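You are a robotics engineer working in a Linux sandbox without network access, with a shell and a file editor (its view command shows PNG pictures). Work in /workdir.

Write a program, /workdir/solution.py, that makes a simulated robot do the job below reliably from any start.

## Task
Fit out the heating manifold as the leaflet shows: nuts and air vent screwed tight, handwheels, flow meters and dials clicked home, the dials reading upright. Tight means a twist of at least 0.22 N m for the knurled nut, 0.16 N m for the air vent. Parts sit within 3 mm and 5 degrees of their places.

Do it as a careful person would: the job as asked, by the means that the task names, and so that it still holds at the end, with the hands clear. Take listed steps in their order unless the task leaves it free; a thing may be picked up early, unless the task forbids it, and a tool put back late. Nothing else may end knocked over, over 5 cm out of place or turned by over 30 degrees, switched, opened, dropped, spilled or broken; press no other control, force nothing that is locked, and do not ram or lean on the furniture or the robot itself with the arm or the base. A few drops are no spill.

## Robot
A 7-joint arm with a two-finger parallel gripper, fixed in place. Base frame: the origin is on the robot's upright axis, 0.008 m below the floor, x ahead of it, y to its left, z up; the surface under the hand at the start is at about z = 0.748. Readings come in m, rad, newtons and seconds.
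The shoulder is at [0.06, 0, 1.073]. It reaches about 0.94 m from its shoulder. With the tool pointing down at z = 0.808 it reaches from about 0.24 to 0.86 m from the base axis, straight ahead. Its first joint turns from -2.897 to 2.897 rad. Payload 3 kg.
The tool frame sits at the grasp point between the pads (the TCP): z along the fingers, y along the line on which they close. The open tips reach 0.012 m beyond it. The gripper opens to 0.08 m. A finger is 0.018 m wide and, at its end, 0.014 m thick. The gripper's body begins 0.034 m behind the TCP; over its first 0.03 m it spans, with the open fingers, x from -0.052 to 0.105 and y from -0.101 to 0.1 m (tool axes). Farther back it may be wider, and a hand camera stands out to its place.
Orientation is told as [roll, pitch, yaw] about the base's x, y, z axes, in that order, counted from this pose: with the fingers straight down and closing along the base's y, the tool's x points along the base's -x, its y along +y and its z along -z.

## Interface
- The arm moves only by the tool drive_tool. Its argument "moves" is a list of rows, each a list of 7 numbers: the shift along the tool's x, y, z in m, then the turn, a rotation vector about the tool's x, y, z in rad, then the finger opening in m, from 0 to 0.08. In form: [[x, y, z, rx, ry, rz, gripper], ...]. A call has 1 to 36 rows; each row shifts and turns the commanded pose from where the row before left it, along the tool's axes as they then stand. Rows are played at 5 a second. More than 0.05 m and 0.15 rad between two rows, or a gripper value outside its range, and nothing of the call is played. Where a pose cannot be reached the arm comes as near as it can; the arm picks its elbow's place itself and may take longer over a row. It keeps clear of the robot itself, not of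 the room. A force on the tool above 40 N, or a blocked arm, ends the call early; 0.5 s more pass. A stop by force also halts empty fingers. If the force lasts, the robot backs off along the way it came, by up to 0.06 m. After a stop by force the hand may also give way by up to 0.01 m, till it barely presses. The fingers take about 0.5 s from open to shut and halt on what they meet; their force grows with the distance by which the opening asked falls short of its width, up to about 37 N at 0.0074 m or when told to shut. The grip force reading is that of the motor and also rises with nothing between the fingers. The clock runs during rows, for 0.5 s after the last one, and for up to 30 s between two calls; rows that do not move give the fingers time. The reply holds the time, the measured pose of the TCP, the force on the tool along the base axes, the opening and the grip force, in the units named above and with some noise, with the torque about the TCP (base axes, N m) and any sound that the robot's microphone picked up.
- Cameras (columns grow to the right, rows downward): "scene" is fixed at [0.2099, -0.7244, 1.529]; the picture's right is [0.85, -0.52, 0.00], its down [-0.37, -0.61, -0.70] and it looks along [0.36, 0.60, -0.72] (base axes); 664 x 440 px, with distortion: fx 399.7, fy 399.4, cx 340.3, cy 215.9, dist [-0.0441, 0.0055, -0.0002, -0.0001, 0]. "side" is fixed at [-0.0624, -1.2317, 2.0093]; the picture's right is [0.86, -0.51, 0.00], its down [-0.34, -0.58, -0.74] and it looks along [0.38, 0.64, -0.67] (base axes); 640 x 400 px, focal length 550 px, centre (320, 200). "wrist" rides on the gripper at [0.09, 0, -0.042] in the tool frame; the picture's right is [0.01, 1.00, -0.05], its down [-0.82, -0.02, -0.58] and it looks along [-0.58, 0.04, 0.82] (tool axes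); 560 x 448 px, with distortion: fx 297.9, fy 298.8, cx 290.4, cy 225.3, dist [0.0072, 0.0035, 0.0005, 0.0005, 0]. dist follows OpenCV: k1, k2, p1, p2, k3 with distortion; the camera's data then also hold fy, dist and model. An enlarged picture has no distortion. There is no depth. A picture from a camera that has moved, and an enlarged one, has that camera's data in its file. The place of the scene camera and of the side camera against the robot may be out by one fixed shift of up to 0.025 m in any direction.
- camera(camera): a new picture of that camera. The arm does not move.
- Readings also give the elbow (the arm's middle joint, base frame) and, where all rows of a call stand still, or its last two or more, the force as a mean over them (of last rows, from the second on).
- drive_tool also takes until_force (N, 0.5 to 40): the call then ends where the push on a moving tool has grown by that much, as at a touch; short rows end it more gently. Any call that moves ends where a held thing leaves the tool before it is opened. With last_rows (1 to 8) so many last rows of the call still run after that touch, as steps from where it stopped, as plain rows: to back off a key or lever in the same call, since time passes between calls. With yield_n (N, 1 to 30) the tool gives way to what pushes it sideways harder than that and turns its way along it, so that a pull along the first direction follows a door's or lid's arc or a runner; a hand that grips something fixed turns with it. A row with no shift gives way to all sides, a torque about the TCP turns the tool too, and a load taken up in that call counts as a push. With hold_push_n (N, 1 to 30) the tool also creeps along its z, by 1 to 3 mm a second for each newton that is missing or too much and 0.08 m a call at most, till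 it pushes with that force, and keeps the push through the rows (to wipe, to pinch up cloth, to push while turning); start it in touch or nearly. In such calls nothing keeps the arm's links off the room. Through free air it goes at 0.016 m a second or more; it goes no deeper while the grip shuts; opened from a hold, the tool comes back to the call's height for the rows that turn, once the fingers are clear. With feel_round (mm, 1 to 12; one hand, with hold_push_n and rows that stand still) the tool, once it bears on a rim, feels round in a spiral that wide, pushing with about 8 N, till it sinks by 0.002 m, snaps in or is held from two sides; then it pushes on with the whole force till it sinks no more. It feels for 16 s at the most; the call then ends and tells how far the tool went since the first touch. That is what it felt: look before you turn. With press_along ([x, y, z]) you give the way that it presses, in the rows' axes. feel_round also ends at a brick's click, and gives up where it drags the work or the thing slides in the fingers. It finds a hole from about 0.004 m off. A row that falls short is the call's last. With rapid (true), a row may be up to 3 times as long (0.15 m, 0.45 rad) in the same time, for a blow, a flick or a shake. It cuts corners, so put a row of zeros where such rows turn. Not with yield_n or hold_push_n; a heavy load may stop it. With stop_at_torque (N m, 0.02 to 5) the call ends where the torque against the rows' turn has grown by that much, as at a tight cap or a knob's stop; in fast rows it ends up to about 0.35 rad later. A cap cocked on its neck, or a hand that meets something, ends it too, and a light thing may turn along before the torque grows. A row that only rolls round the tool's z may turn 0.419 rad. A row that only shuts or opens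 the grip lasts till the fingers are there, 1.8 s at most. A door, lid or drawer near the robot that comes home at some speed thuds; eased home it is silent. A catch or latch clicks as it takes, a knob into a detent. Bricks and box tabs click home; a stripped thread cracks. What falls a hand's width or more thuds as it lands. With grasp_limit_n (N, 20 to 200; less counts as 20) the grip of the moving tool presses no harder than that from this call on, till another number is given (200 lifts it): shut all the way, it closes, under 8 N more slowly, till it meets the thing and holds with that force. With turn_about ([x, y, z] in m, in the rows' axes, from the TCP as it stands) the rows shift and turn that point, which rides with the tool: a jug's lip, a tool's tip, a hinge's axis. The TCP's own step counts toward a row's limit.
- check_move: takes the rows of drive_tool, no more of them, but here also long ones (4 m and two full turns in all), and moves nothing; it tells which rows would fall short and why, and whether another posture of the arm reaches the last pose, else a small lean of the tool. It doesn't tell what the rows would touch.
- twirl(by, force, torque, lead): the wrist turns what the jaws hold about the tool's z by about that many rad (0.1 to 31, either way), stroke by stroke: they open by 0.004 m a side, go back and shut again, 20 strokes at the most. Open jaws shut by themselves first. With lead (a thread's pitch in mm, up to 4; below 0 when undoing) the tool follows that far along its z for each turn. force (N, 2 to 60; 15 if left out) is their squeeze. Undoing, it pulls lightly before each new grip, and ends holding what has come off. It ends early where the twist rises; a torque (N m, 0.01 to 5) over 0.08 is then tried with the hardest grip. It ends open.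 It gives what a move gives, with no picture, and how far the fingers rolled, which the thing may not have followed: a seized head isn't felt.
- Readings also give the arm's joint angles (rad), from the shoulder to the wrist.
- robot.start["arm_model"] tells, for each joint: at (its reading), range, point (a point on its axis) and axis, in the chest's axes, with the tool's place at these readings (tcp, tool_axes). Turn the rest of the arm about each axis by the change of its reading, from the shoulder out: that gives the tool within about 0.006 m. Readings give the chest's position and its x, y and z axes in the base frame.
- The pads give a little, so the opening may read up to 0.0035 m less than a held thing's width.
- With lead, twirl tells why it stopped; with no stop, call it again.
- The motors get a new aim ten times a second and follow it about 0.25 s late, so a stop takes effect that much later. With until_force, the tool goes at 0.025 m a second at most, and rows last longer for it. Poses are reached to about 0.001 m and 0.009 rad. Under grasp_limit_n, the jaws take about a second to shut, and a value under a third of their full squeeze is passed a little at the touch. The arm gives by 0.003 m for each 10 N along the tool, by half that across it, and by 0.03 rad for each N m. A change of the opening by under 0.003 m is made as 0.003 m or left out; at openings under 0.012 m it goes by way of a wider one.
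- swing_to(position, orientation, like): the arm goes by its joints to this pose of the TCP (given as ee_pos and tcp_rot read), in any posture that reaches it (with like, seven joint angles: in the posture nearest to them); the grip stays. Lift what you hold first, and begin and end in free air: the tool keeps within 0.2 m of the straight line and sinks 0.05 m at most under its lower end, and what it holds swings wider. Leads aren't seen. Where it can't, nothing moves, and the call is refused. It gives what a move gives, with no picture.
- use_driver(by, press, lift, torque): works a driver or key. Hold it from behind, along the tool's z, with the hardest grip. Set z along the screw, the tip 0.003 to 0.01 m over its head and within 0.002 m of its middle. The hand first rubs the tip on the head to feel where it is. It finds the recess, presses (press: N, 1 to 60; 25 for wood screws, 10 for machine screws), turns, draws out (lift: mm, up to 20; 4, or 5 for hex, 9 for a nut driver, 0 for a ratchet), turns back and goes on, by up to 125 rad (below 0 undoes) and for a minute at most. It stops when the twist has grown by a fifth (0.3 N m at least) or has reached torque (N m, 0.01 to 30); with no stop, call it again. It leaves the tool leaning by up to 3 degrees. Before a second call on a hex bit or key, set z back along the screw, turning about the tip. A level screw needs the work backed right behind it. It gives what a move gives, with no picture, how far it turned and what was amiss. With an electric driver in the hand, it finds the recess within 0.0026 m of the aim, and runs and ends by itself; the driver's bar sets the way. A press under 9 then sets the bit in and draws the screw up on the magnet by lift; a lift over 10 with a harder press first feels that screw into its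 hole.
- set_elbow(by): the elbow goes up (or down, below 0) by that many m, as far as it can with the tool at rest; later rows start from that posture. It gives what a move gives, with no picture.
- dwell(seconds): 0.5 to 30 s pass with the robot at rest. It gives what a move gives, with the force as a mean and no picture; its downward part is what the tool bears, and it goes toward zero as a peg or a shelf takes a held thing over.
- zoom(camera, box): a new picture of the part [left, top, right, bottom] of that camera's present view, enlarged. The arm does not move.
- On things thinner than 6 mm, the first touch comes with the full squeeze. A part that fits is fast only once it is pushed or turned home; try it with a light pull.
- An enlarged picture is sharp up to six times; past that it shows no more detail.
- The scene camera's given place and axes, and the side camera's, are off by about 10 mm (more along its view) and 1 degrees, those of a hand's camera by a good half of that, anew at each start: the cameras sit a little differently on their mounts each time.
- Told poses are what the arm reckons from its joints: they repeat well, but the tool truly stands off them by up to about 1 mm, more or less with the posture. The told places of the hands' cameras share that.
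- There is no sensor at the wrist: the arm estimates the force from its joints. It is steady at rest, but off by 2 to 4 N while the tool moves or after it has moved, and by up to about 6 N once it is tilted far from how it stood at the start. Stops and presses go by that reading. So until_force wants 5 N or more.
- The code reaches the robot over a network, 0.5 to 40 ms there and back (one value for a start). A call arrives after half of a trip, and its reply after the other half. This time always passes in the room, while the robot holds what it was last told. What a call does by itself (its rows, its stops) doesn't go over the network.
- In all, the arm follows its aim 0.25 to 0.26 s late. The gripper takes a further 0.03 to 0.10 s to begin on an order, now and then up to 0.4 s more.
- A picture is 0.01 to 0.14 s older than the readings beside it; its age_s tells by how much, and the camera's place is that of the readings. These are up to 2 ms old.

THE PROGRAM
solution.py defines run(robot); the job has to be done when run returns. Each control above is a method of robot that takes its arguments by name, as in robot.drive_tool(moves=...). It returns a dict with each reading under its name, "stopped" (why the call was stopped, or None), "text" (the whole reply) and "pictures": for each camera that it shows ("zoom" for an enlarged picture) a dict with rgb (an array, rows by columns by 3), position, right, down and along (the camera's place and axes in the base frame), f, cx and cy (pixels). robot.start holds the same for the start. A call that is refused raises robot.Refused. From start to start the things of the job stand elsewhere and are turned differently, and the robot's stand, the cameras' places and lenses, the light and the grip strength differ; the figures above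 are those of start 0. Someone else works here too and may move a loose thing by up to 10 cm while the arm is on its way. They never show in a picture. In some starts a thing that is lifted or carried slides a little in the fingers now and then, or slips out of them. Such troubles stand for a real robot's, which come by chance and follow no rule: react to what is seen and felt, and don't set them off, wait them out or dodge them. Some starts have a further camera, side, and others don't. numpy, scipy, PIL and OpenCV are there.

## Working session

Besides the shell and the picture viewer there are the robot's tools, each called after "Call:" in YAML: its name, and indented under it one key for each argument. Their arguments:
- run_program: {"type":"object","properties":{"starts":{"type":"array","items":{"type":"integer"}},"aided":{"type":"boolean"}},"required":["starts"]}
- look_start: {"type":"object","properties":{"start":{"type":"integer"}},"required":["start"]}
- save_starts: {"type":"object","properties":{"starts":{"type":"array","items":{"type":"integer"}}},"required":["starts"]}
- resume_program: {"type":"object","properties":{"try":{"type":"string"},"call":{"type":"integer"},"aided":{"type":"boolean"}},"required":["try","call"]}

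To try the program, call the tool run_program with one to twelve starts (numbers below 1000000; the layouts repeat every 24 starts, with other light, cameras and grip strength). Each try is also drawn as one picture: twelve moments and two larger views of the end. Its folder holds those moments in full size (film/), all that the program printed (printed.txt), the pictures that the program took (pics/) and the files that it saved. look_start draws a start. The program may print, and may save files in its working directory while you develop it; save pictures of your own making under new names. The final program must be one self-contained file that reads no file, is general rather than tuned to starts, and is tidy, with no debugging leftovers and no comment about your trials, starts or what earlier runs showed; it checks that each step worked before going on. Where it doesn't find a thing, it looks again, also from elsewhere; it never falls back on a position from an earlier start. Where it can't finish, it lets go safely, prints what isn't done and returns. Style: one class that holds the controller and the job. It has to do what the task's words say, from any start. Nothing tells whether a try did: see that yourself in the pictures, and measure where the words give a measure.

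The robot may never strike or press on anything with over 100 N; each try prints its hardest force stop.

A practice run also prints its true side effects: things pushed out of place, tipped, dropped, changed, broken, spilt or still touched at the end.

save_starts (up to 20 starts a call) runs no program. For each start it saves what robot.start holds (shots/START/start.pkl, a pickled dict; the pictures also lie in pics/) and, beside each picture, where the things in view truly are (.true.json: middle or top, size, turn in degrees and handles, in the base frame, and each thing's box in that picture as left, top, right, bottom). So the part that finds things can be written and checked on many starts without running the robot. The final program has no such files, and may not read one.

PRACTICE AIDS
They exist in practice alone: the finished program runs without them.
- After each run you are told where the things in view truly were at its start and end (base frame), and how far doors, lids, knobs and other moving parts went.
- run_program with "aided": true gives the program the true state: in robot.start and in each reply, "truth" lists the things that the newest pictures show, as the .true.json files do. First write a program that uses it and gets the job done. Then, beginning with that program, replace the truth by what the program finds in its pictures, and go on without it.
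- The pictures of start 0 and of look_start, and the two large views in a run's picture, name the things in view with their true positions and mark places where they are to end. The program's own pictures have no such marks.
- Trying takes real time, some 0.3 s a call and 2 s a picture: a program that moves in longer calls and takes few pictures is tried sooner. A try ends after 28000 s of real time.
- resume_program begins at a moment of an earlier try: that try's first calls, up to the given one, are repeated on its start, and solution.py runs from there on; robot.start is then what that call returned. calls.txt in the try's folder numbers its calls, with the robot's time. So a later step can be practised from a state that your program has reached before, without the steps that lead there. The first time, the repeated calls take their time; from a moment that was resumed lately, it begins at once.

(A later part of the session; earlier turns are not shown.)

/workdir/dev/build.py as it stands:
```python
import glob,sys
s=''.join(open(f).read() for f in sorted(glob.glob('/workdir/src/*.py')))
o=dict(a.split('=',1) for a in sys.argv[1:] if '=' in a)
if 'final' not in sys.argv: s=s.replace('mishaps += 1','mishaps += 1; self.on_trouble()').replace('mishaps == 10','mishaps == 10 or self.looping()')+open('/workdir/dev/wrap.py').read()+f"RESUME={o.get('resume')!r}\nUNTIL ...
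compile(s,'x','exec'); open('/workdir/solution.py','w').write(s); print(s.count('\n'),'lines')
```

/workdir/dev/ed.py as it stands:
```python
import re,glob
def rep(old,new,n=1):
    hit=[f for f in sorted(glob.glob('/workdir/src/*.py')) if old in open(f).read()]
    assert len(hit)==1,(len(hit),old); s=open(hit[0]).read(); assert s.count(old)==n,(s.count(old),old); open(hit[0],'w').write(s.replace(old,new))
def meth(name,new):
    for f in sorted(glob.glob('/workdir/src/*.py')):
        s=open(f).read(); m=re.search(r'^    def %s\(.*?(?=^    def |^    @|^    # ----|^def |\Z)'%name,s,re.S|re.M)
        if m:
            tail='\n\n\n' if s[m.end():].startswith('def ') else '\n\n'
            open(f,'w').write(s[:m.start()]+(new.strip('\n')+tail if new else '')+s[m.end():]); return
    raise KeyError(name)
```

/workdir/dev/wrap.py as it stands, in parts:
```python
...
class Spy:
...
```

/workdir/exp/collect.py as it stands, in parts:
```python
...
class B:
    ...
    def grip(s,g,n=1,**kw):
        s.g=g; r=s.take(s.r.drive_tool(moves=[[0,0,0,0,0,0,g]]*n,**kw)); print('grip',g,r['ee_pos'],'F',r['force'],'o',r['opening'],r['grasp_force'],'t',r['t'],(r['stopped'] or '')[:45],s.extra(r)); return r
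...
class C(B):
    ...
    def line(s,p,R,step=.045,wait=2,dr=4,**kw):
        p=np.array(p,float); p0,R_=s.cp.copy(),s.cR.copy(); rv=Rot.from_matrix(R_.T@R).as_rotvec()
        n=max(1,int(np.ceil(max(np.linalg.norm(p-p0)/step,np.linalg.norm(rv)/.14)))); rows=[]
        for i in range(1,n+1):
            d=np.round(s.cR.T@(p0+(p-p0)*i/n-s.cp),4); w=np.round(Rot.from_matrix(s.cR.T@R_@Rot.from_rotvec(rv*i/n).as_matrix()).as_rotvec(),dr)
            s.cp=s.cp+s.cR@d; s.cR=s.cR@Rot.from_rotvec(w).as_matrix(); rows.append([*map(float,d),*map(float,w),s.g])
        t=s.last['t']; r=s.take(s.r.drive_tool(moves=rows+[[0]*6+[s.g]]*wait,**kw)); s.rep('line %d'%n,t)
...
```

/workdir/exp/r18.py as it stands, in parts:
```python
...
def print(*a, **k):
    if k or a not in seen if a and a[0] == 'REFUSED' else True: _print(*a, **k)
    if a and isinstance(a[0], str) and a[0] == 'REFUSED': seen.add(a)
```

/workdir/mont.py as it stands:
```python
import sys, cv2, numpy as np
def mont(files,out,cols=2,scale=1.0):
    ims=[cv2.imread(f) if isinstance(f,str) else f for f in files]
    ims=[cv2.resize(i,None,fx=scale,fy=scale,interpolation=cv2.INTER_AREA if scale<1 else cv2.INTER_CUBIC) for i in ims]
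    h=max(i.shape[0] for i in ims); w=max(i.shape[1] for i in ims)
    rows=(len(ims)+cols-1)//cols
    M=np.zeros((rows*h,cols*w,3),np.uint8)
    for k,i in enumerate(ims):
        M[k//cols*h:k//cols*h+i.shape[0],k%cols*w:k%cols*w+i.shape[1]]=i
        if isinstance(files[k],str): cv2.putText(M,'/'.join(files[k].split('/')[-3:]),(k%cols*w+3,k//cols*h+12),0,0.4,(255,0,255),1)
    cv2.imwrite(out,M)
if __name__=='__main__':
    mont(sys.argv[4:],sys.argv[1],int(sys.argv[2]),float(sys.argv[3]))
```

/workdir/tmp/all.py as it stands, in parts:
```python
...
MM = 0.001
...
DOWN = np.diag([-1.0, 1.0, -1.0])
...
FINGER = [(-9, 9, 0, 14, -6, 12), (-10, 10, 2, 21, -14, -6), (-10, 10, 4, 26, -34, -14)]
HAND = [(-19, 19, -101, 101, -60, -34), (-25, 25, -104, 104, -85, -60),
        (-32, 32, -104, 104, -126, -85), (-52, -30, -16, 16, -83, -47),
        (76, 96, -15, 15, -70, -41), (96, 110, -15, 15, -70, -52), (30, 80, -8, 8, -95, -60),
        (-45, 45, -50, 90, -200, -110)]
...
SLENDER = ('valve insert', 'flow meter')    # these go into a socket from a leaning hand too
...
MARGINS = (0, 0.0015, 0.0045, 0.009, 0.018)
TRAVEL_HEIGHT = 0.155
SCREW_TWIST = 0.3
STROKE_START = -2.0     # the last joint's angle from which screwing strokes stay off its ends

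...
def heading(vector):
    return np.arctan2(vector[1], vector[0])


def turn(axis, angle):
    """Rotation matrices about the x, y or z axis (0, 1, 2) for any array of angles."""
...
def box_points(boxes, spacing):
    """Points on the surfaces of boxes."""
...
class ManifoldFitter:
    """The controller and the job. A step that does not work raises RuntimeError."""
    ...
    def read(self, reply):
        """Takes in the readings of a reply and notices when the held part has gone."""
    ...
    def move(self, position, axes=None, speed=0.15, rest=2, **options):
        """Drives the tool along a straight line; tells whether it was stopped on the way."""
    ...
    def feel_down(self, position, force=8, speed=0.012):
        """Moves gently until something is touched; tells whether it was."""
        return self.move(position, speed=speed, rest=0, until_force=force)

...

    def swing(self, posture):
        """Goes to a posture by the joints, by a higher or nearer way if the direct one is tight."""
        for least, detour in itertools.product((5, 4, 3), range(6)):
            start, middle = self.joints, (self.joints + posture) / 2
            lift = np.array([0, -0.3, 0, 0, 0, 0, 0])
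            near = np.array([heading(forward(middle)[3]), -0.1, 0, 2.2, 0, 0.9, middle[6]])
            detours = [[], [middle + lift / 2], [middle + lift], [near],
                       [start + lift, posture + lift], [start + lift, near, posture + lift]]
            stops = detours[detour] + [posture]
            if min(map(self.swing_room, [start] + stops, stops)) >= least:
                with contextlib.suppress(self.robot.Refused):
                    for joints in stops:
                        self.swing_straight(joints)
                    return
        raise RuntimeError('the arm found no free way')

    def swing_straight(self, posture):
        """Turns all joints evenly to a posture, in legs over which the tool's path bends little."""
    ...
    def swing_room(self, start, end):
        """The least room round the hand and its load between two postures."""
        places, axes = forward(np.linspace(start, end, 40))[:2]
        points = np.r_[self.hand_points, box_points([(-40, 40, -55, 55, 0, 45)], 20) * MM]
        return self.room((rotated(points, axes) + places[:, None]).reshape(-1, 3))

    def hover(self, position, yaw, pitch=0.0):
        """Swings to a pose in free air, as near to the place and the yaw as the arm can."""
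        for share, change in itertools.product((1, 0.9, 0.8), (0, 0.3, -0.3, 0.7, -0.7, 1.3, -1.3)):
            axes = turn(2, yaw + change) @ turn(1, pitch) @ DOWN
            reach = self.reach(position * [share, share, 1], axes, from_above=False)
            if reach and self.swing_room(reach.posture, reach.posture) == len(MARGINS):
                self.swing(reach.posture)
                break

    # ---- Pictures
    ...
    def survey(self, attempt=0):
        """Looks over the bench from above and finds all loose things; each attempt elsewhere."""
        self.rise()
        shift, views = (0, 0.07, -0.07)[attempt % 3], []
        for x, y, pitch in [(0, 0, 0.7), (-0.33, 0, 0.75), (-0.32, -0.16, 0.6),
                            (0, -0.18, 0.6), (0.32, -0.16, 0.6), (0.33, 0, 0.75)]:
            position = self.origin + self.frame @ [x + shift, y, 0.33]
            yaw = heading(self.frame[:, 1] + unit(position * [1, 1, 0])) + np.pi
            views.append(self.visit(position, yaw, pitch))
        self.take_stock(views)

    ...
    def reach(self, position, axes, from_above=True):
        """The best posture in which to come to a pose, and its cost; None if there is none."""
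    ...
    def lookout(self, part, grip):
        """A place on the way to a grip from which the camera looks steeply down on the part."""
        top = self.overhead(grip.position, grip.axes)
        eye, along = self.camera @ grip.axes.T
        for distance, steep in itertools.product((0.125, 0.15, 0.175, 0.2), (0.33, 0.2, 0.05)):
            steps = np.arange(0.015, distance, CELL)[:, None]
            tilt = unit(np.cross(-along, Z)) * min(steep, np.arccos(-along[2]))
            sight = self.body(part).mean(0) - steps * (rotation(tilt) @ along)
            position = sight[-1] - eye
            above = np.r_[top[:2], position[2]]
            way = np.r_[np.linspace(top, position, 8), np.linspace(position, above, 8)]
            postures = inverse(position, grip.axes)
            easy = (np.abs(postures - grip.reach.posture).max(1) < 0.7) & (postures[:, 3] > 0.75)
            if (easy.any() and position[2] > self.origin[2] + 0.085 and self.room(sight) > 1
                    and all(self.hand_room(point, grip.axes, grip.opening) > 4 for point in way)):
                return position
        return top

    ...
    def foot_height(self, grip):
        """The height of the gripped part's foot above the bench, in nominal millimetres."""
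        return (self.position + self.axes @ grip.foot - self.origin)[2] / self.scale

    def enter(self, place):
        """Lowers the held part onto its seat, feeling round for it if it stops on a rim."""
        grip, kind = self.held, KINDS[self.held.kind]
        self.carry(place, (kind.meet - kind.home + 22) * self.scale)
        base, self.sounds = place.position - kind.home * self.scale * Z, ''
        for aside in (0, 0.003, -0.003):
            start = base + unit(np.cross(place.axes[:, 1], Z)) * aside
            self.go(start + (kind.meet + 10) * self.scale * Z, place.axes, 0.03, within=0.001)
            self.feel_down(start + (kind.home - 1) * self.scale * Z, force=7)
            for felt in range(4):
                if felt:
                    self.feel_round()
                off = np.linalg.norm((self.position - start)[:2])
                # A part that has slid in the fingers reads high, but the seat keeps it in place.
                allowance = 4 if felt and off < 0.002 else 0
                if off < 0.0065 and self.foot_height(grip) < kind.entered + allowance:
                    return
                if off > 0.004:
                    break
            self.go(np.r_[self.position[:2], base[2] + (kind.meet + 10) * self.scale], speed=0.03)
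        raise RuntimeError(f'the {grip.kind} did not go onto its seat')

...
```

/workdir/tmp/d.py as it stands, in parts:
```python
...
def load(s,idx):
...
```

```bash
cd /workdir && cat > exp/side.py <<'E'
def run(robot):
    f = ManifoldFitter(Spy(robot)); f.jaws = 0
    def show(tag):
        r = robot.camera(camera='wrist')
        m = min((t for t in r['truth'] if t['name'] in SLENDER), key=lambda t: np.linalg.norm(t['centre'] - f.position))
        print(tag, f.position * 1000, f.opening, m['name'], np.array(m['centre']) * 1000, 'in hand', (m['centre'] - f.position) @ f.axes * 1000, f.sounds)
    show('start')
    p = f.position
    for side in (1, -1):
        t = f.feel_down(p + side * 0.007 * f.axes[:, 1], force=6, speed=0.008); print(side, t, (f.position - p) @ f.axes * 1000)
    f.move(p, speed=0.02)
    show('back')
E
python dev/build.py extra=exp/side.py; grep -l "plan valve insert.*pitch [1-9].*to seat" runs/03*/trace.txt runs/02[4-9]*/trace.txt | head; grep -h "plan valve insert.*to seat" runs/030*/trace.txt runs/02[4-9]*/trace.txt | awk '{print $(NF-4)}' | sort | uniq -c;  grep -h "plan flow meter.*to seat" runs/030*/trace.txt runs/02[4-9]*/trace.txt | awk '{print $(NF-4), $(NF-2)}' | sort | uniq -c
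```

```text
1524 lines
runs/030_start104/trace.txt
runs/030_start76/trace.txt
runs/030_start83/trace.txt
runs/024_start50/trace.txt
runs/024_start51/trace.txt
runs/024_start52/trace.txt
runs/024_start53/trace.txt
runs/024_start56/trace.txt
runs/024_start59/trace.txt
runs/027_start74/trace.txt
     52 0
      4 10
      5 15
      2 20
      1 25
      4 30
      2 35
      2 40
      2 50
      3 20 44
      7 20 53
      2 22 44
      1 25 44
      6 25 53
      2 26 44
      3 30 44
      4 30 53
      1 35 44
     11 40 44
      2 40 53
      6 45 44
      8 45 53
      9 50 44
      6 50 53
```

Call:
resume_program:
  try: "030_start83"
  call: 319
  aided: true

```text
start 83: the program ran to its end; ended at 1066 s after 6 calls; force stops 0; side effects: hm meter0 is still touched; picture: runs/039_start83/film.png
truly, at the start (base frame, m): valve insert middle [0.335, 0.834, 0.76], turned -82.0 degrees; valve insert middle [0.364, 0.772, 0.76], turned 140.0 degrees; valve insert middle [0.42, 0.324, 0.76], turned 55.0 degrees; knurled nut middle [0.603, 0.531, 0.745], turned 107.0 degrees; knurled nut middle [0.259, 0.53, 0.745], turned 162.0 degrees; knurled nut middle [0.343, 0.601, 0.745], turned -22.0 degrees; blue handwheel middle [0.771, 0.158, 0.748], turned -68.0 degrees; green handwheel middle [0.648, 0.284, 0.748], turned -77.0 degrees; yellow handwheel middle [0.698, 0.22, 0.748], turned -45.0 degrees; flow meter middle [0.549, 0.15, 0.749], turned -86.0 degrees; flow meter middle [0.62, 0.191, 0.749], turned -137.0 degrees; flow meter middle [0.757, 0.258, 0.748], turned 147.0 degrees; pressure gauge middle [0.138, 0.562, 0.757], turned 87.0 degrees; dial thermometer middle [0.644, 0.096, 0.757], turned 42.0 degrees; air vent middle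 [0.881, 0.109, 0.753], turned 49.0 degrees; valve block middle [0.378, 0.699, 0.746], turned 4.0 degrees
truly, at the end (base frame, m): valve insert middle [0.601, 0.43, 0.819], turned 2.0 degrees; valve insert middle [0.558, 0.47, 0.819], turned 144.0 degrees; valve insert middle [0.514, 0.51, 0.819], turned 60.0 degrees; knurled nut middle [0.602, 0.43, 0.812], turned 46.0 degrees; knurled nut middle [0.558, 0.47, 0.812], turned 107.0 degrees; knurled nut middle [0.515, 0.51, 0.812], turned -30.0 degrees; blue handwheel middle [0.515, 0.51, 0.842], turned -74.0 degrees; green handwheel middle [0.558, 0.47, 0.843], turned 44.0 degrees; yellow handwheel middle [0.602, 0.43, 0.842], turned -67.0 degrees; flow meter middle [0.462, 0.452, 0.826], turned 143.0 degrees; flow meter middle [0.62, 0.191, 0.749], turned -137.0 degrees; flow meter middle [0.757, 0.258, 0.748], turned 147.0 degrees; pressure gauge middle [0.138, 0.562, 0.757], turned 87.0 degrees; dial thermometer middle [0.644, 0.096, 0.757], turned 42.0 degrees; air vent middle [0.647, 0.388, 0.824], turned 0.0 degrees; valve block middle [0.378, 0.699, 0.746], turned 4.0 degrees
start [456.1 452.2 838.4] 0.0135 flow meter [462. 452. 826.] in hand [-11.1  -1.2   8. ] 
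1 True [-0.2  0.8 -0.2]
-1 True [-0.3 -0.  -0.3]
back [455.9 452.2 838. ] 0.0135 flow meter [462. 452. 826.] in hand [-10.7  -1.2   8.1]
```

```bash
cd /workdir && cat runs/033_start18/printed.txt; tail -5 runs/033_start18/calls.txt; ls runs | tail -12; grep -h REFUSED runs/03[4-7]*/trace.txt | cut -c1-300 | sort | uniq -c | head; grep -h REFUSED runs/030*/trace.txt runs/02[4-9]*/trace.txt | cut -c1-200 | sort | uniq -c | head
```

```text
Stopped because the arm found no free way. Not fitted: all parts.
46 65.2 s swing_to
47 66.8 s swing_to
48 68.0 s swing_to
49 69.2 s swing_to
50 70.9 s swing_to
033_start18
033_start19
033_start20
033_start21
033_start22
033_start23
034_start18
035_start15
036_start15
037_start15
038_start83
039_start83
     18       REFUSED swing_to it found no way there; nothing moved
     18       REFUSED swing_to it found no way there; nothing moved
```

```bash
cd /workdir && diff -rq src tmp/src_v5; grep -l REFUSED runs/030*/trace.txt runs/02[4-9]*/trace.txt; grep -B8 -m1 REFUSED runs/034_start18/trace.txt | cut -c1-200; cat dev/load.py; ls shots | tr '\n' ' '
```

```text
runs/030_start78/trace.txt
runs/030_start82/trace.txt
runs/030_start83/trace.txt
runs/024_start50/trace.txt
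runs/024_start51/trace.txt
runs/024_start54/trace.txt
runs/024_start58/trace.txt
runs/024_start59/trace.txt
runs/024_start72/trace.txt
runs/027_start74/trace.txt
runs/027_start96/trace.txt
      28 44.0 drive_tool 2 [0. 0. 0. 0. 0. 0.] > [ 585.     3.5 1063.7] F [1.7, -0.8, -0.1] Mz -0.04 o 0.0801 0.0  
      29 44.0 camera wrist >
      30 46.3 swing_to [0.65, 0.06, -0.14, 2.23, -0.97, 0.2, -1.99] 0.2 > [ 591.3  333.6 1063.1] F [0.2, -1.5, 2.8] Mz 0.02 o 0.0801 0.0  
      31 47.2 drive_tool 2 [0. 0. 0. 0. 0. 0.] > [ 591.4  333.2 1063.3] F [0.1, -1.6, 2.8] Mz 0.03 o 0.0801 0.0  
      32 47.2 camera wrist >
      33 48.6 swing_to [0.72, -0.32, -0.01, 2.62, -0.68, 0.36, -2.17] 0.02 > [ 431.   325.7 1064.1] F [2.1, -1.5, 3.0] Mz -0.07 o 0.0801 0.1  
      34 49.5 drive_tool 2 [0. 0. 0. 0. 0. 0.] > [ 431.3  326.  1064. ] F [1.8, -1.6, 2.9] Mz -0.05 o 0.0801 0.0  
      35 49.5 camera wrist >
      REFUSED swing_to it found no way there; nothing moved
import glob,sys,pickle,time,os
sys.path[:0]=['/workdir']
os.environ.setdefault('OPENBLAS_NUM_THREADS','1')
SRC=''.join(open(f).read() for f in sorted(glob.glob('/workdir/src/*.py')))
open('/workdir/tmp/all.py','w').write(SRC)
exec(compile(SRC,'/workdir/tmp/all.py','exec'))
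from mont import mont
np.set_printoptions(precision=2,suppress=True,linewidth=200)
def kind_of(t): return {'dial thermometer':'thermometer'}.get(t['name'],t['name'])
def reading(p,R,o,q=None): return {'ee_pos':p,'tcp_rot':Rotation.from_matrix(R@DOWN).as_euler('xyz'),'opening':o,'joint angles':q if q is not None else np.zeros(7),'stopped':None,'pictures':{'wrist':{'position':p+R@[.087,0,-.043],'along':R@[-.58,0,.82]}}}
def draw(f,v,parts,k=1,solids=()):
    im=cv2.resize(v.rgb[...,::-1],None,fx=k,fy=k,interpolation=cv2.INTER_CUBIC)
    for p in parts:
        P=f.outline(v,p.kind,p.foot,p.axis)[0]; q=np.int32((project(v,P[in_picture(v,P)])+.5)*k); im[q[:,1],q[:,0]]=(255,0,255)
    for s in solids:
        cv2.drawContours(im,[c*k for c in cv2.findContours(np.uint8(silhouette(v,[s])),0,1)[0]],-1,(0,0,255))
    return im
def events(run,what=None):
    for e in pickle.load(open(f'/workdir/runs/{run}/events.pkl','rb')):
        if what is None or e['what'] in what: yield e
def restore(run,e):
    f=ManifoldFitter.__new__(ManifoldFitter); f.finger_points=box_points(FINGER,4.6)*MM; f.hand_points=box_points(HAND,10)*MM; f.heights=None; f.__dict__.update(e['state'])
    pic=dict(e['pic']); pic['rgb']=cv2.imread(pic_file(run,pic['n']))[...,::-1].copy()
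    return f,f.view_of(pic)
def pic_file(run,n):
    N=[int(l.split()[0]) for l in open(f'/workdir/runs/{run}/trace.txt') if l.startswith('      ') and l.split()[0].isdigit() and l.split()[2] in ('camera','zoom')]
    F=sorted(glob.glob(f'/workdir/runs/{run}/pics/*.png'),key=lambda f:int(os.path.basename(f).split('_')[0]))
    return F[len(F)-len(N)+N.index(n)]
0 1 10 11 2 24 25 26 27 28 29 3 30 31 32 33 34 35 4 5 6 7 8 9 
```

```bash
cd /workdir && cat > dev/t_station.py <<'E'
exec(open('/workdir/dev/load.py').read())
for r in sorted(glob.glob('runs/024*/end.pkl'))+glob.glob('runs/034*/end.pkl'):
    s=pickle.load(open(r,'rb')); o=s['origin']; print(r, round(np.hypot(*o[:2]),3), round(heading(o),2), round(heading(s['frame'][:,1])-heading(o),2), round(o[2],3))
f=ManifoldFitter.__new__(ManifoldFitter); f.finger_points=box_points(FINGER,4.6)*MM; f.hand_points=box_points(HAND,10)*MM; f.heights=None; f.origin=np.array([.6,0,.74])
for z in (0.735,0.76):
  for r in (0.36,0.38,0.40,0.42,0.44,0.46,0.48,0.5,0.54):
    out=[]
    for ch in (0,0.3,0.7):
        R=turn(2,np.pi+ch)@turn(1,0.6)@DOWN; x=f.reach(np.array([r,0,z+.33]),R,False); out.append((round(x.cost,1),np.round(x.posture,1).tolist()) if x else None)
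    print(z,r,*out)
E
python dev/t_station.py
```

```text
runs/024_start50/end.pkl 0.667 0.06 -0.0 0.737
runs/024_start51/end.pkl 0.689 0.65 0.14 0.745
runs/024_start52/end.pkl 0.634 0.18 -0.2 0.735
runs/024_start53/end.pkl 0.649 0.15 -0.04 0.747
runs/024_start54/end.pkl 0.71 0.13 -0.07 0.75
runs/024_start55/end.pkl 0.608 0.27 -0.19 0.736
runs/024_start56/end.pkl 0.635 -0.67 -0.15 0.745
runs/024_start57/end.pkl 0.658 -0.2 0.1 0.749
runs/024_start58/end.pkl 0.649 -0.14 0.05 0.736
runs/024_start59/end.pkl 0.69 0.69 0.13 0.737
runs/024_start72/end.pkl 0.624 -0.16 0.05 0.748
runs/024_start97/end.pkl 0.645 0.21 -0.1 0.743
runs/034_start18/end.pkl 0.585 0.01 -0.02 0.734
0.735 0.36 None None None
0.735 0.38 None None (np.float64(1.6), [-0.9, -1.2, 0.6, 2.9, 1.2, 1.3, 1.5])
0.735 0.4 None None (np.float64(1.4), [-0.5, -0.9, 0.3, 2.9, 1.0, 1.0, 1.7])
0.735 0.42 (np.float64(1.9), [0.8, -1.3, -0.9, 2.9, -1.3, 1.0, -2.3]) (np.float64(1.8), [0.8, -1.3, -1.0, 2.9, -1.2, 0.8, -2.7]) (np.float64(1.3), [-0.5, -0.8, 0.3, 2.9, 1.0, 0.9, 1.7])
0.735 0.44 (np.float64(1.5), [0.4, -0.9, -0.6, 2.9, -0.9, 0.5, -2.5]) (np.float64(1.6), [0.5, -0.9, -0.7, 2.9, -0.7, 0.5, -3.0]) (np.float64(1.1), [-0.4, -0.7, 0.3, 2.8, 1.0, 0.8, 1.7])
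0.735 0.46 (np.float64(1.2), [0.1, -0.7, -0.2, 2.9, -0.3, 0.3, -2.9]) (np.float64(1.3), [0.4, -0.8, -0.6, 2.9, -0.4, 0.3, -3.2]) (np.float64(1.0), [-0.4, -0.6, 0.3, 2.8, 1.0, 0.8, 1.7])
0.735 0.48 (np.float64(0.8), [-0.0, -0.6, 0.0, 2.9, 0.0, 0.2, -3.1]) (np.float64(1.2), [0.5, -0.7, -0.6, 2.9, -0.4, 0.3, -3.2]) (np.float64(0.8), [-0.4, -0.6, 0.3, 2.7, 0.9, 0.7, 1.7])
0.735 0.5 (np.float64(0.7), [-0.0, -0.5, 0.0, 2.8, 0.0, 0.2, -3.1]) (np.float64(1.0), [0.5, -0.6, -0.6, 2.8, -0.4, 0.3, -3.2]) (np.float64(0.6), [-0.4, -0.5, 0.3, 2.7, 0.9, 0.7, 1.7])
0.735 0.54 (np.float64(0.4), [-0.0, -0.4, 0.0, 2.7, 0.0, 0.2, -3.1]) (np.float64(0.7), [0.7, -0.5, -0.8, 2.7, -0.4, 0.3, -3.2]) (np.float64(0.5), [-0.5, -0.4, 0.4, 2.6, 1.0, 0.7, 1.7])
0.76 0.36 None None (np.float64(1.6), [-0.9, -1.3, 0.5, 2.9, 1.1, 1.4, 1.6])
0.76 0.38 None None (np.float64(1.4), [-0.6, -1.1, 0.4, 2.9, 1.0, 1.2, 1.7])
0.76 0.4 (np.float64(2.4), [0.9, -1.5, -0.8, 2.9, -1.3, 1.2, -2.3]) (np.float64(2.3), [0.8, -1.5, -0.9, 2.9, -1.1, 1.1, -2.7]) (np.float64(1.3), [-0.6, -1.0, 0.4, 2.9, 1.0, 1.1, 1.7])
0.76 0.42 (np.float64(1.6), [0.5, -1.1, -0.6, 2.9, -0.9, 0.7, -2.5]) (np.float64(1.6), [0.5, -1.1, -0.7, 2.9, -0.8, 0.7, -3.0]) (np.float64(1.2), [-0.6, -0.9, 0.4, 2.8, 1.0, 1.0, 1.7])
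0.76 0.44 (np.float64(1.3), [0.2, -0.9, -0.3, 2.9, -0.5, 0.4, -2.8]) (np.float64(1.3), [0.4, -0.9, -0.5, 2.9, -0.4, 0.5, -3.2]) (np.float64(1.0), [-0.6, -0.8, 0.4, 2.8, 1.0, 1.0, 1.7])
0.76 0.46 (np.float64(0.9), [-0.0, -0.7, 0.0, 2.9, 0.0, 0.4, -3.1]) (np.float64(1.2), [0.4, -0.8, -0.5, 2.9, -0.4, 0.4, -3.2]) (np.float64(0.9), [-0.6, -0.7, 0.4, 2.7, 1.0, 0.9, 1.7])
0.76 0.48 (np.float64(0.7), [-0.0, -0.7, 0.0, 2.9, 0.0, 0.3, -3.1]) (np.float64(1.0), [0.4, -0.7, -0.5, 2.8, -0.3, 0.4, -3.2]) (np.float64(0.7), [-0.6, -0.6, 0.4, 2.7, 1.0, 0.9, 1.7])
0.76 0.5 (np.float64(0.5), [-0.0, -0.6, 0.0, 2.8, 0.0, 0.3, -3.1]) (np.float64(0.9), [0.5, -0.7, -0.6, 2.8, -0.3, 0.4, -3.2]) (np.float64(0.6), [-0.6, -0.6, 0.5, 2.6, 1.0, 0.9, 1.7])
0.76 0.54 (np.float64(0.2), [-0.0, -0.4, 0.0, 2.7, 0.0, 0.3, -3.1]) (np.float64(0.6), [0.6, -0.5, -0.7, 2.7, -0.3, 0.3, -3.2]) (np.float64(0.7), [-0.7, -0.5, 0.6, 2.5, 1.0, 0.8, 1.7])
```

```bash
cd /workdir && cat > tmp/e1.py <<'E'
exec(open('/workdir/dev/ed.py').read())
rep('''    def swing(self, posture):
        """Goes to a posture by the joints, by a higher or nearer way if the direct one is tight."""
''','''    def swing(self, posture):
        if not self.try_swing(posture):
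            raise RuntimeError('the arm found no free way')

    def try_swing(self, posture):
        """Goes to a posture by the joints, by a higher or nearer way if the direct one is tight."""
''')
rep('''                        self.swing_straight(joints)
                    return
        raise RuntimeError('the arm found no free way')
''','''                        self.swing_straight(joints)
                    return True
        return False
''')
rep('''            if reach and self.swing_room(reach.posture, reach.posture) == len(MARGINS):
                self.swing(reach.posture)
                break
''','''            if (reach and self.swing_room(reach.posture, reach.posture) == len(MARGINS)
                    and self.try_swing(reach.posture)):
                break
''')
rep('''            position = self.origin + self.frame @ [x + shift, y, 0.33]
''','''            position = self.origin + self.frame @ [x + shift, y, 0.33]
            position[:2] *= max(1, NEAREST_LOOKOUT / np.linalg.norm(position[:2]))
''')
rep('''TRAVEL_HEIGHT = 0.155
''','''TRAVEL_HEIGHT = 0.155
NEAREST_LOOKOUT = 0.46  # any nearer to its base, the arm folds up to look straight down
''')
rep('''min(steep, np.arccos(-along[2]))''','''min(steep, np.arccos(min(-along[2], 1)))''')
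rep('''    def enter(self, place):
''','''    def enclosed(self):
        """Whether something keeps the held part from moving either way along the closing line."""
        position, blocked = self.position, []
        for side in (0.006, -0.006):
            blocked.append(self.feel_down(position + side * self.axes[:, 1], force=6, speed=0.008))
            self.move(position, speed=0.02)
        return all(blocked)

    def enter(self, place):
''')
rep('''                if off < 0.0065 and self.foot_height(grip) < kind.entered + allowance:
                    return
''','''                if off < 0.0065 and self.foot_height(grip) < kind.entered + allowance:
                    # One that was taken lying slides across its axis and can miss the seat.
                    if grip.tilt and not self.enclosed():
                        raise RuntimeError(f'the {grip.kind} came down beside its seat')
                    return
''')
E
python tmp/e1.py && cat > exp/side.py <<'E'
def run(robot):
    f = ManifoldFitter(Spy(robot)); f.jaws = 0
    def show(tag):
        r = robot.camera(camera='wrist')
        m = min((t for t in r['truth'] if t['name'] in SLENDER), key=lambda t: np.linalg.norm(t['centre'] - f.position))
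        print(tag, f.position * 1000, f.opening, m['name'], np.array(m['centre']) * 1000, 'in hand', (m['centre'] - f.position) @ f.axes * 1000, f.sounds)
    show('start')
    for _ in range(2): print(f.enclosed()); show('back')
E
python dev/build.py extra=exp/side.py
```

```text
1537 lines
```

Call:
resume_program:
  try: "033_start15"
  call: 301
  aided: true

```text
start 15: the program ran to its end; ended at 1079 s after 12 calls; force stops 0; side effects: hm meter2 is still touched; picture: runs/040_start15/film.png
truly, at the start (base frame, m): valve insert middle [0.478, 0.158, 0.767], turned 98.0 degrees; valve insert middle [0.813, 0.426, 0.767], turned -27.0 degrees; valve insert middle [0.54, 0.366, 0.767], turned 177.0 degrees; knurled nut middle [0.734, 0.193, 0.752], turned -108.0 degrees; knurled nut middle [0.435, 0.253, 0.752], turned 85.0 degrees; knurled nut middle [0.495, 0.326, 0.752], turned -46.0 degrees; blue handwheel middle [0.505, -0.263, 0.756], turned -59.0 degrees; green handwheel middle [0.646, -0.187, 0.756], turned -41.0 degrees; yellow handwheel middle [0.62, -0.305, 0.756], turned -87.0 degrees; flow meter middle [0.768, -0.163, 0.756], turned 157.0 degrees; flow meter middle [0.74, -0.089, 0.756], turned -123.0 degrees; flow meter middle [0.761, -0.266, 0.756], turned 156.0 degrees; pressure gauge middle [0.754, 0.298, 0.764], turned -155.0 degrees; dial thermometer middle [0.456, -0.198, 0.764], turned -46.0 degrees; air vent middle [0.496, -0.459, 0.76], turned -43.0 degrees; leaflet middle [0.904, 0.01, 0.882], turned -84.0 degrees
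truly, at the end (base frame, m): valve insert middle [0.669, -0.042, 0.822], turned 125.0 degrees; valve insert middle [0.66, 0.068, 0.822], turned 177.0 degrees; knurled nut middle [0.669, -0.042, 0.815], turned 27.0 degrees; knurled nut middle [0.664, 0.013, 0.815], turned 164.0 degrees; knurled nut middle [0.66, 0.068, 0.815], turned 110.0 degrees; blue handwheel middle [0.66, 0.068, 0.844], turned -42.0 degrees; green handwheel middle [0.664, 0.013, 0.844], turned 37.0 degrees; yellow handwheel middle [0.669, -0.042, 0.844], turned -60.0 degrees; flow meter middle [0.586, 0.062, 0.827], turned 91.0 degrees; flow meter middle [0.74, -0.089, 0.756], turned -123.0 degrees; flow meter middle [0.596, 0.018, 0.831], turned -128.0 degrees; pressure gauge middle [0.754, 0.298, 0.764], turned -155.0 degrees; dial thermometer middle [0.456, -0.198, 0.764], turned -46.0 degrees; air vent middle [0.673, -0.099, 0.826], turned 134.0 degrees; leaflet middle [0.904, 0.01, 0.882], turned -84.0 degrees; valve block middle [0.643, 0.333, 0.754], turned -112.0 degrees
start [586.7  -0.2 842.1] 0.0122 flow meter [596.  19. 831.] in hand [-3.6  0.  23.8] 
False
back [587.1  -0.8 841.9] 0.0122 flow meter [596.  18. 831.] in hand [-3.5  0.2 23.2] 
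False
back [587.1  -0.9 841.8] 0.0122 flow meter [596.  18. 831.] in hand [-3.6  0.2 23.2]
```

Call:
resume_program:
  try: "030_start83"
  call: 319
  aided: true

```text
start 83: the program ran to its end; ended at 1071 s after 12 calls; force stops 0; side effects: hm meter0 is still touched; picture: runs/041_start83/film.png
truly, at the start (base frame, m): valve insert middle [0.335, 0.834, 0.76], turned -82.0 degrees; valve insert middle [0.364, 0.772, 0.76], turned 140.0 degrees; valve insert middle [0.42, 0.324, 0.76], turned 55.0 degrees; knurled nut middle [0.603, 0.531, 0.745], turned 107.0 degrees; knurled nut middle [0.259, 0.53, 0.745], turned 162.0 degrees; knurled nut middle [0.343, 0.601, 0.745], turned -22.0 degrees; blue handwheel middle [0.771, 0.158, 0.748], turned -68.0 degrees; green handwheel middle [0.648, 0.284, 0.748], turned -77.0 degrees; yellow handwheel middle [0.698, 0.22, 0.748], turned -45.0 degrees; flow meter middle [0.549, 0.15, 0.749], turned -86.0 degrees; flow meter middle [0.62, 0.191, 0.749], turned -137.0 degrees; flow meter middle [0.757, 0.258, 0.748], turned 147.0 degrees; pressure gauge middle [0.138, 0.562, 0.757], turned 87.0 degrees; dial thermometer middle [0.644, 0.096, 0.757], turned 42.0 degrees; air vent middle [0.881, 0.109, 0.753], turned 49.0 degrees; valve block middle [0.378, 0.699, 0.746], turned 4.0 degrees
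truly, at the end (base frame, m): valve insert middle [0.601, 0.43, 0.819], turned 2.0 degrees; valve insert middle [0.558, 0.47, 0.819], turned 144.0 degrees; knurled nut middle [0.602, 0.43, 0.812], turned 46.0 degrees; knurled nut middle [0.558, 0.47, 0.812], turned 107.0 degrees; knurled nut middle [0.515, 0.51, 0.812], turned -30.0 degrees; blue handwheel middle [0.515, 0.51, 0.842], turned -74.0 degrees; green handwheel middle [0.558, 0.47, 0.843], turned 44.0 degrees; yellow handwheel middle [0.602, 0.43, 0.842], turned -67.0 degrees; flow meter middle [0.462, 0.452, 0.826], turned 143.0 degrees; flow meter middle [0.62, 0.191, 0.749], turned -137.0 degrees; flow meter middle [0.757, 0.258, 0.748], turned 147.0 degrees; pressure gauge middle [0.138, 0.562, 0.757], turned 87.0 degrees; dial thermometer middle [0.644, 0.096, 0.757], turned 42.0 degrees; air vent middle [0.647, 0.388, 0.824], turned 0.0 degrees; valve block middle [0.378, 0.699, 0.746], turned 4.0 degrees; leaflet middle [0.746, 0.615, 0.861], turned -39.0 degrees
start [456.1 452.2 838.4] 0.0135 flow meter [462. 452. 826.] in hand [-11.1  -1.2   8. ] 
True
back [456.1 452.3 838.3] 0.0135 flow meter [462. 452. 826.] in hand [-11.   -1.1   8. ] 
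True
back [456.1 452.4 838.3] 0.0135 flow meter [462. 452. 826.] in hand [-11.  -1.   8.]
```

```bash
cd /workdir && python dev/build.py && cp -r src tmp/src_v6 && awk 'length>100{print FILENAME": "FNR}' src/*.py
```

```text
1529 lines
```

Call:
run_program:
  starts: [15,18]

```text
start 15: the program ran to its end; ended at 1381 s after 451 calls; force stops 1, the hardest at 40 N; side effects: none; picture: runs/042_start15/film.png
truly, at the start (base frame, m): valve insert middle [0.478, 0.158, 0.767], turned 98.0 degrees; valve insert middle [0.813, 0.426, 0.767], turned -27.0 degrees; valve insert middle [0.54, 0.366, 0.767], turned 177.0 degrees; knurled nut middle [0.734, 0.193, 0.752], turned -108.0 degrees; knurled nut middle [0.435, 0.253, 0.752], turned 85.0 degrees; knurled nut middle [0.495, 0.326, 0.752], turned -46.0 degrees; blue handwheel middle [0.505, -0.263, 0.756], turned -59.0 degrees; green handwheel middle [0.646, -0.187, 0.756], turned -41.0 degrees; yellow handwheel middle [0.62, -0.305, 0.756], turned -87.0 degrees; flow meter middle [0.768, -0.163, 0.756], turned 157.0 degrees; flow meter middle [0.74, -0.089, 0.756], turned -123.0 degrees; flow meter middle [0.761, -0.266, 0.756], turned 156.0 degrees; pressure gauge middle [0.754, 0.298, 0.764], turned -155.0 degrees; dial thermometer middle [0.456, -0.198, 0.764], turned -46.0 degrees; air vent middle [0.496, -0.459, 0.76], turned -43.0 degrees; leaflet middle [0.904, 0.01, 0.882], turned -84.0 degrees
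truly, at the end (base frame, m): valve insert middle [0.664, 0.013, 0.822], turned 126.0 degrees; valve insert middle [0.668, -0.042, 0.822], turned 127.0 degrees; knurled nut middle [0.669, -0.042, 0.815], turned 27.0 degrees; knurled nut middle [0.664, 0.013, 0.815], turned -106.0 degrees; knurled nut middle [0.66, 0.068, 0.815], turned 120.0 degrees; blue handwheel middle [0.66, 0.068, 0.844], turned -41.0 degrees; green handwheel middle [0.664, 0.013, 0.844], turned 72.0 degrees; yellow handwheel middle [0.669, -0.042, 0.844], turned -144.0 degrees; flow meter middle [0.586, 0.062, 0.827], turned -84.0 degrees; flow meter middle [0.595, -0.048, 0.827], turned -102.0 degrees; flow meter middle [0.591, 0.007, 0.827], turned -129.0 degrees; pressure gauge middle [0.655, 0.125, 0.82], turned -85.0 degrees; dial thermometer middle [0.582, 0.12, 0.82], turned -86.0 degrees; air vent middle [0.673, -0.099, 0.826], turned -51.0 degrees; valve block middle [0.643, 0.333, 0.754], turned -112.0 degrees; leaflet middle [0.904, 0.01, 0.882], turned -84.0 degrees
|V|V|V|K+|K+|K|As(slip 174)s|B|Gs|Y|Fs(slip 294)|Fs|Fs|Pf|Tf fitted 15 t 1381 real 1255 cpu 170 yaw -85.7

start 18: the program ran to its end; ended at 1606 s after 560 calls; force stops 0; side effects: none; picture: runs/042_start18/film.png
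truly, at the start (base frame, m): valve insert middle [0.48, 0.197, 0.755], turned 145.0 degrees; valve insert middle [0.672, 0.168, 0.755], turned 30.0 degrees; valve insert middle [0.737, 0.112, 0.755], turned 2.0 degrees; knurled nut middle [0.802, 0.339, 0.74], turned -166.0 degrees; knurled nut middle [0.334, 0.063, 0.74], turned -151.0 degrees; knurled nut middle [0.714, 0.245, 0.74], turned -8.0 degrees; blue handwheel middle [0.445, -0.307, 0.744], turned -85.0 degrees; green handwheel middle [0.519, -0.221, 0.744], turned -72.0 degrees; yellow handwheel middle [0.567, -0.302, 0.744], turned -75.0 degrees; flow meter middle [0.82, -0.325, 0.744], turned -19.0 degrees; flow meter middle [0.717, -0.042, 0.744], turned -144.0 degrees; flow meter middle [0.714, -0.39, 0.744], turned 140.0 degrees; pressure gauge middle [0.463, 0.319, 0.752], turned 64.0 degrees; dial thermometer middle [0.46, -0.381, 0.752], turned 17.0 degrees; air vent middle [0.543, -0.489, 0.749], turned 19.0 degrees; valve block middle [0.609, 0.322, 0.742], turned -95.0 degrees
truly, at the end (base frame, m): valve insert middle [0.626, 0.062, 0.815], turned 150.0 degrees; valve insert middle [0.625, 0.003, 0.815], turned 28.0 degrees; valve insert middle [0.623, -0.056, 0.815], turned 30.0 degrees; knurled nut middle [0.623, -0.057, 0.808], turned 133.0 degrees; knurled nut middle [0.625, 0.003, 0.808], turned 137.0 degrees; knurled nut middle [0.626, 0.062, 0.808], turned -64.0 degrees; blue handwheel middle [0.626, 0.062, 0.838], turned -158.0 degrees; green handwheel middle [0.625, 0.003, 0.838], turned -102.0 degrees; yellow handwheel middle [0.623, -0.057, 0.838], turned -98.0 degrees; flow meter middle [0.545, 0.005, 0.82], turned 150.0 degrees; flow meter middle [0.544, -0.055, 0.82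], turned -129.0 degrees; flow meter middle [0.547, 0.064, 0.82], turned 154.0 degrees; pressure gauge middle [0.627, 0.124, 0.813], turned -91.0 degrees; dial thermometer middle [0.548, 0.125, 0.813], turned -91.0 degrees; air vent middle [0.622, -0.118, 0.82], turned -153.0 degrees; valve block middle [0.609, 0.322, 0.742], turned -95.0 degrees
trouble 94 the fingers did not close on the knurled nut
trouble 415 the flow meter came down beside its seat
|V|V|V|K+|Ks|Ksss(slip 215)+|As|B|G|Y|Fs(slip 347)|Fss(slip 418)s|Fsf|P|T fitted 15 t 1606 real 1547 cpu 252 yaw -91.2
```

```bash
cd /workdir && cat dev/tr.sh; dev/tr.sh 042_start18 398 422 230; echo; dev/tr.sh 042_start18 86 96 200; grep -E "STEP|plan|survey|TROUBLE" runs/042_start18/trace.txt | cut -c1-170
```

```text
#!/bin/bash
# tr.sh run from to
awk -v a=$2 -v b=$3 '/^      [0-9]/{n=$1} n>=a&&n<=b' /workdir/runs/$1/trace.txt | sed 's/  */ /g; s/drive_tool/d/; s/stopped in row/stop/' | grep -v err | sed -E 's/8 5 .[^]]*]/feel/; s/swing_to/s/; s/the force on the tool changed.*/touch/' | cut -c1-${4:-230}
 398 1264.3 d 2 [0. 0. 0. 0. 0. 0.] > [ 351.3 -243.2 750. ] F [0.2, -2.1, 0.5] Mz -0.18 o 0.0676 0.1 
 399 1266.8 d 10 [ 75.4 -0.1 -161.7 0. 0. 0. ] > [ 350.9 -242.8 928.3] F [0.5, -0.3, -0.5] Mz -0.05 o 0.0676 0.2 
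 400 1269.9 s [-0.37, 0.26, -0.38, 2.15, 0.14, 1.55, -0.0] 0.0 > [ 362.3 -255.3 928.4] F [0.8, -2.0, -0.1] Mz 0.11 o 0.0676 0.0 
 401 1271.0 d 2 [0. 0. 0. 0. 0. 0.] > [ 362.2 -255.1 928.6] F [0.6, -1.8, 0.0] Mz 0.1 o 0.0286 0.0 
 402 1272.8 d 6 [-82.7 4.8 64.4 0. 0. 0. ] > [ 374.2 -261.8 824.6] F [1.8, -1.4, 0.7] Mz 0.17 o 0.0286 0.2 
 403 1272.8 camera wrist >
 inspect flow meter 99 moved [-0.5 1.9 -0.4] e0.87 c3.8 4
 plan flow meter [ 232.4 -250.7 16. ] room 5 pitch 45 level 44 to seat
 404 1274.9 d 3 [10.6 -4. 10.3 -5.3 0. 5.3] > [ 361.4 -253.8 824.6] F [0.8, -2.4, 0.5] Mz 0.03 o 0.0286 0.0 
 405 1278.4 d 15 [-52.5 0. 52.5 0. 0. 0. ] 10 > [ 361.4 -253.4 750.3] F [1.2, -2.5, 3.0] Mz 0.19 o 0.0286 0.0 
 406 1279.5 d 2 [0. 0. 0. 0. 0. 0.] > [ 361.4 -253.4 750.2] F [1.3, -2.6, 3.0] Mz 0.18 o 0.0135 38.8 
 407 1282.0 d 10 [ 125.9 0.2 -126. 0. 0. 0. ] > [ 361.1 -253.3 928.4] F [3.5, -1.6, 1.3] Mz 0.32 o 0.0122 39.1 
 408 1286.8 s [0.4, 0.01, -0.62, 2.53, 1.41, 0.9, -2.37] 0.03 > [541.2 -3. 947. ] F [2.2, -2.2, 1.9] Mz 0.3 o 0.0122 39.1 
 409 1288.5 d 6 [60.9 0. 44.2 0. 0. 0. ] > [541. -2.3 871.4] F [1.3, -1.8, 3.7] Mz 0.33 o 0.0122 39.1 
 410 1289.8 d 4 [9.6 0. 7. 0. 0. 0. ] > [541.1 -2.3 859.9] F [0.5, -1.1, 2.2] Mz 0.08 o 0.0122 39.2 
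 411 1292.7 d 12 [21.6 0. 15.7 0. 0. 0. ] 7 > [541.3 -2.8 833.1] F [1.2, -2.4, 3.0] Mz 0.35 o 0.0122 38.8 
 foot [ 0.5 -40.3 58. ] False
 412 1294.0 d 4 [ 0.2 6.1 -0.3 0. 0. 0. ] 6 > [536. 0.6 832.9] F [2.9, -1.0, 3.0] Mz 0.6 o 0.0122 38.9 
 foot [ -2.8 -45.7 57.8] False
 413 1295.3 d 4 [ 0. -6. 0. 0. 0. 0.] > [541.5 -2.6 833.2] F [0.2, -2.0, 3.2] Mz 0.13 o 0.0122 39.1 
 414 1296.6 d 4 [ 0. -6. 0. 0. 0. 0.] 6 > [546.4 -5.8 833.1] F [0.2, -1.3, 3.5] Mz 0.25 o 0.0122 39.7 
 foot [ 3.4 -35.1 58. ] False
 415 1297.9 d 4 [0. 6. 0. 0. 0. 0.] > [541.1 -2.9 832.8] F [0.6, -0.3, 1.5] Mz 0.04 o 0.0122 39.0 
 feels 0 [ 0.6 -40.5 57.7]
 TROUBLE the flow meter came down beside its seat [ 7.2 -44.4 100.5]
 416 1299.8 d 7 [-91.8 0.1 -66.9 0. 0. 0. ] > [540.8 -2.8 946.6] F [0.5, -3.3, 4.4] Mz 0.21 o 0.0122 39.0 
 417 1304.2 s [-0.06, 0.12, -0.34, 2.33, -0.13, 1.47, -0.18] 0.01 > [ 369.4 -165.7 928.3] F [2.4, -0.5, 0.4] Mz 0.21 o 0.012 39.4 
 418 1305.0 d 10 [-111.9 0. 111.9 0. 0. 0. ] > [ 368.7 -165.2 888.4] F [1.8, -0.2, 2.1] Mz 0.17 o 0.0 26.6 stop 3: the held thing left the tool; the commande {'heard': 'thud'}
 TROUBLE the flow meter slipped out of the fingers [ 174.8 -215.4 156.7]
 419 1306.4 d 4 [ 28.6 -0.4 -28. 0. 0. 0. ] > [ 368.5 -165. 927.9] F [1.5, 0.1, 0.1] Mz 0.22 o 0.0 26.8 
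 420 1310.5 s [0.07, -0.21, 0.01, 2.61, -0.41, 0.04, -2.71] 0.01 > [ 586.9 73.1 1063.3] F [-0.1, -2.0, 0.1] Mz -0.15 o 0.0 27.2 
 421 1311.8 d 2 [0. 0. 0. 0. 0. 0.] > [ 586.9 73. 1063.3] F [-0.3, -1.7, 0.3] Mz -0.16 o 0.0796 0.0 
 422 1311.8 camera wrist >

 86 167.8 d 7 [ -0.3 0.2 -99.7 0. 0. 0. ] > [624. -57.2 928. ] F [1.4, -0.8, 0.6] Mz -0.13 o 0.0242 0.0 
STEP 3 knurled nut (-60, 40) after call 86 t 167.8
 87 171.6 s [0.57, 0.62, -0.26, 1.57, 0.18, 0.98, 0.37] 0.01 > [713.8 245.3 928.4] F [2.8, -1.1, 0.4] Mz 0.07 o 0.0242 0.1 
 88 172.7 d 2 [0. 0. 0. 0. 0. 0.] > [713.9 245. 928.5] F [3.2, -1.7, 0.0] Mz 0.07 o 0.045 0.2 
 89 174.4 d 6 [-44.7 3.5 90. 0. 0. 0. ] > [758.5 242.8 838.3] F [2.2, 1.0, 1.1] Mz 0.07 o 0.045 0.0 
 90 174.4 camera wrist >
 inspect knurled nut 0 moved [0.2 0.1 0. ] e1.30 c5.1 12
 plan knurled nut [-247.1 125.5 0. ] room 5 pitch 0 level 12 to seat
 91 177.1 d 5 [44.5 -3.4 0.1 0. 0. 0. ] > [714.2 245.4 838.2] F [2.1, -1.3, 1.6] Mz -0.03 o 0.045 0.0 
 92 181.4 d 19 [ 0. 0. 90.9 0. 0. 0. ] 10 > [714.8 245. 747.9] F [1.2, 0.7, 1.5] Mz -0.09 o 0.045 0.0 
 93 182.5 d 2 [0. 0. 0. 0. 0. 0.] > [714.7 245. 747.8] F [1.2, 0.7, 1.5] Mz -0.08 o 0.0 30.4 
 94 183.6 d 2 [0. 0. 0. 0. 0. 0.] > [714.7 245. 747.8] F [1.1, 0.6, 1.4] Mz -0.09 o 0.0458 0.0 
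 TROUBLE the fingers did not close on the knurled nut [-247. 126.1 14.5]
 95 186.1 d 10 [ -0.6 0. -181. 0. 0. 0. ] > [714.8 244.8 927.9] F [1.7, -0.3, 1.7] Mz 0.19 o 0.0458 0.1 
 96 191.6 s [0.1, -0.22, -0.23, 2.64, 0.0, 0.02, -3.22] 0.09 > [ 584.1 -67.1 1063.6] F [0.5, -1.0, 1.2] Mz 0.04 o 0.0458 0.0 
   survey air90 blu flo99 flo99 flo99 gre knu knu knu pre the val val val yel 51s
STEP 0 valve insert (-60, 40) after call 44 t 60.8
   plan valve insert [-193.8 -109.6    0. ] room 5 pitch 0 level 35.5 to seat
STEP 1 valve insert (0, 40) after call 58 t 116.8
   plan valve insert [-168.4   84.8    0. ] room 4 pitch 0 level 35.5 to seat
STEP 2 valve insert (60, 40) after call 72 t 142.0
   plan valve insert [-112.4  151.3    0. ] room 4 pitch 0 level 35.5 to seat
STEP 3 knurled nut (-60, 40) after call 86 t 167.8
   plan knurled nut [-247.1  125.5    0. ] room 5 pitch 0 level 12 to seat
   TROUBLE the fingers did not close on the knurled nut [-247.   126.1   14.5]
   survey air90 blu flo99 flo99 flo99 gre knu knu knu pre the yel 47s
   plan knurled nut [-166.7  156.7    0. ] room 4 pitch 0 level 12 to seat
STEP 4 knurled nut (0, 40) after call 134 t 384.8
   plan knurled nut [ -55.3 -254.3    0. ] room 5 pitch 30 level 12 to (0, 0)
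   plan knurled nut [-192.  -232.6    0. ] room 5 pitch 0 level 20 to seat
STEP 5 knurled nut (60, 40) after call 166 t 559.4
   plan knurled nut [-344.3  213.3    0. ] room 5 pitch 30 level 12 to (0, 0)
   plan knurled nut [-192.5 -232.3    0. ] room 5 pitch 15 level 12 to (0, 0)
   plan knurled nut [-192.7 -232.2    0. ] room 5 pitch 15 level 12 to (0, 0)
   plan knurled nut [-192.5 -232.     0. ] room 5 pitch 15 level 12 to (0, 0)
   TROUBLE the knurled nut slipped out of the fingers [-192.7 -232.6  171.4]
   survey air90 blu flo99 flo99 flo99 gre knu pre the yel 47s
   plan knurled nut [-174.6 -236.6    0. ] room 5 pitch 0 level 12 to seat
STEP 6 air vent (122, 40) after call 259 t 873.9
   plan air vent [488.6  -6.   16. ] room 5 pitch 21 level 40 to (0, 0)
   plan air vent [ 192.1 -232.7    0. ] room 5 pitch 0 level 40 to seat
STEP 7 blue handwheel (-60, 40) after call 292 t 1029.6
   plan blue handwheel [ 316.9 -135.8    0. ] room 5 pitch 0 level 22 to seat
STEP 8 green handwheel (0, 40) after call 307 t 1060.0
   plan green handwheel [228.5 -62.    0. ] room 5 pitch 0 level 22 to seat
STEP 9 yellow handwheel (60, 40) after call 322 t 1089.1
   plan yellow handwheel [309.1 -12.    0. ] room 5 pitch 0 level 12 to seat
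STEP 10 flow meter (-60, -40) after call 337 t 1118.9
   plan flow meter [424.5 138.   16. ] room 5 pitch 5 level 53 to (None, 0)
   TROUBLE the flow meter slipped out of the fingers [ 267.4 -209.3   97. ]
   survey flo99 flo99 flo99 pre the 20s
   plan flow meter [ 249.9 -262.6   16. ] room 5 pitch 25 level 53 to seat
STEP 11 flow meter (0, -40) after call 385 t 1234.9
   plan flow meter [343.9 220.8  16. ] room 5 pitch 25 level 27.5 to (None, 0)
   plan flow meter [ 232.4 -250.7   16. ] room 5 pitch 45 level 44 to seat
   TROUBLE the flow meter came down beside its seat [  7.2 -44.4 100.5]
   TROUBLE the flow meter slipped out of the fingers [ 174.8 -215.4  156.7]
   survey flo99 flo99 pre the 18s
   plan flow meter [ 151.1 -188.2   16. ] room 5 pitch 5 level 22 to (None, 0)
   plan flow meter [ 231.3 -248.3   16. ] room 5 pitch 45 level 44 to seat
STEP 12 flow meter (60, -40) after call 469 t 1421.8
   plan flow meter [ 50.9 161.8  16. ] room 3 pitch 9 level 44 to (None, 0)
   plan flow meter [ 245.2 -258.3   16. ] room 5 pitch 45 level 44 to seat
STEP 13 pressure gauge (-122, 40) after call 503 t 1504.2
   plan pressure gauge [-317.1 -128.9    0. ] room 5 pitch 0 level 34 to seat
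STEP 14 thermometer (-122, -40) after call 532 t 1557.6
   plan thermometer [ 390.7 -118.6    0. ] room 5 pitch 0 level 34 to seat
```

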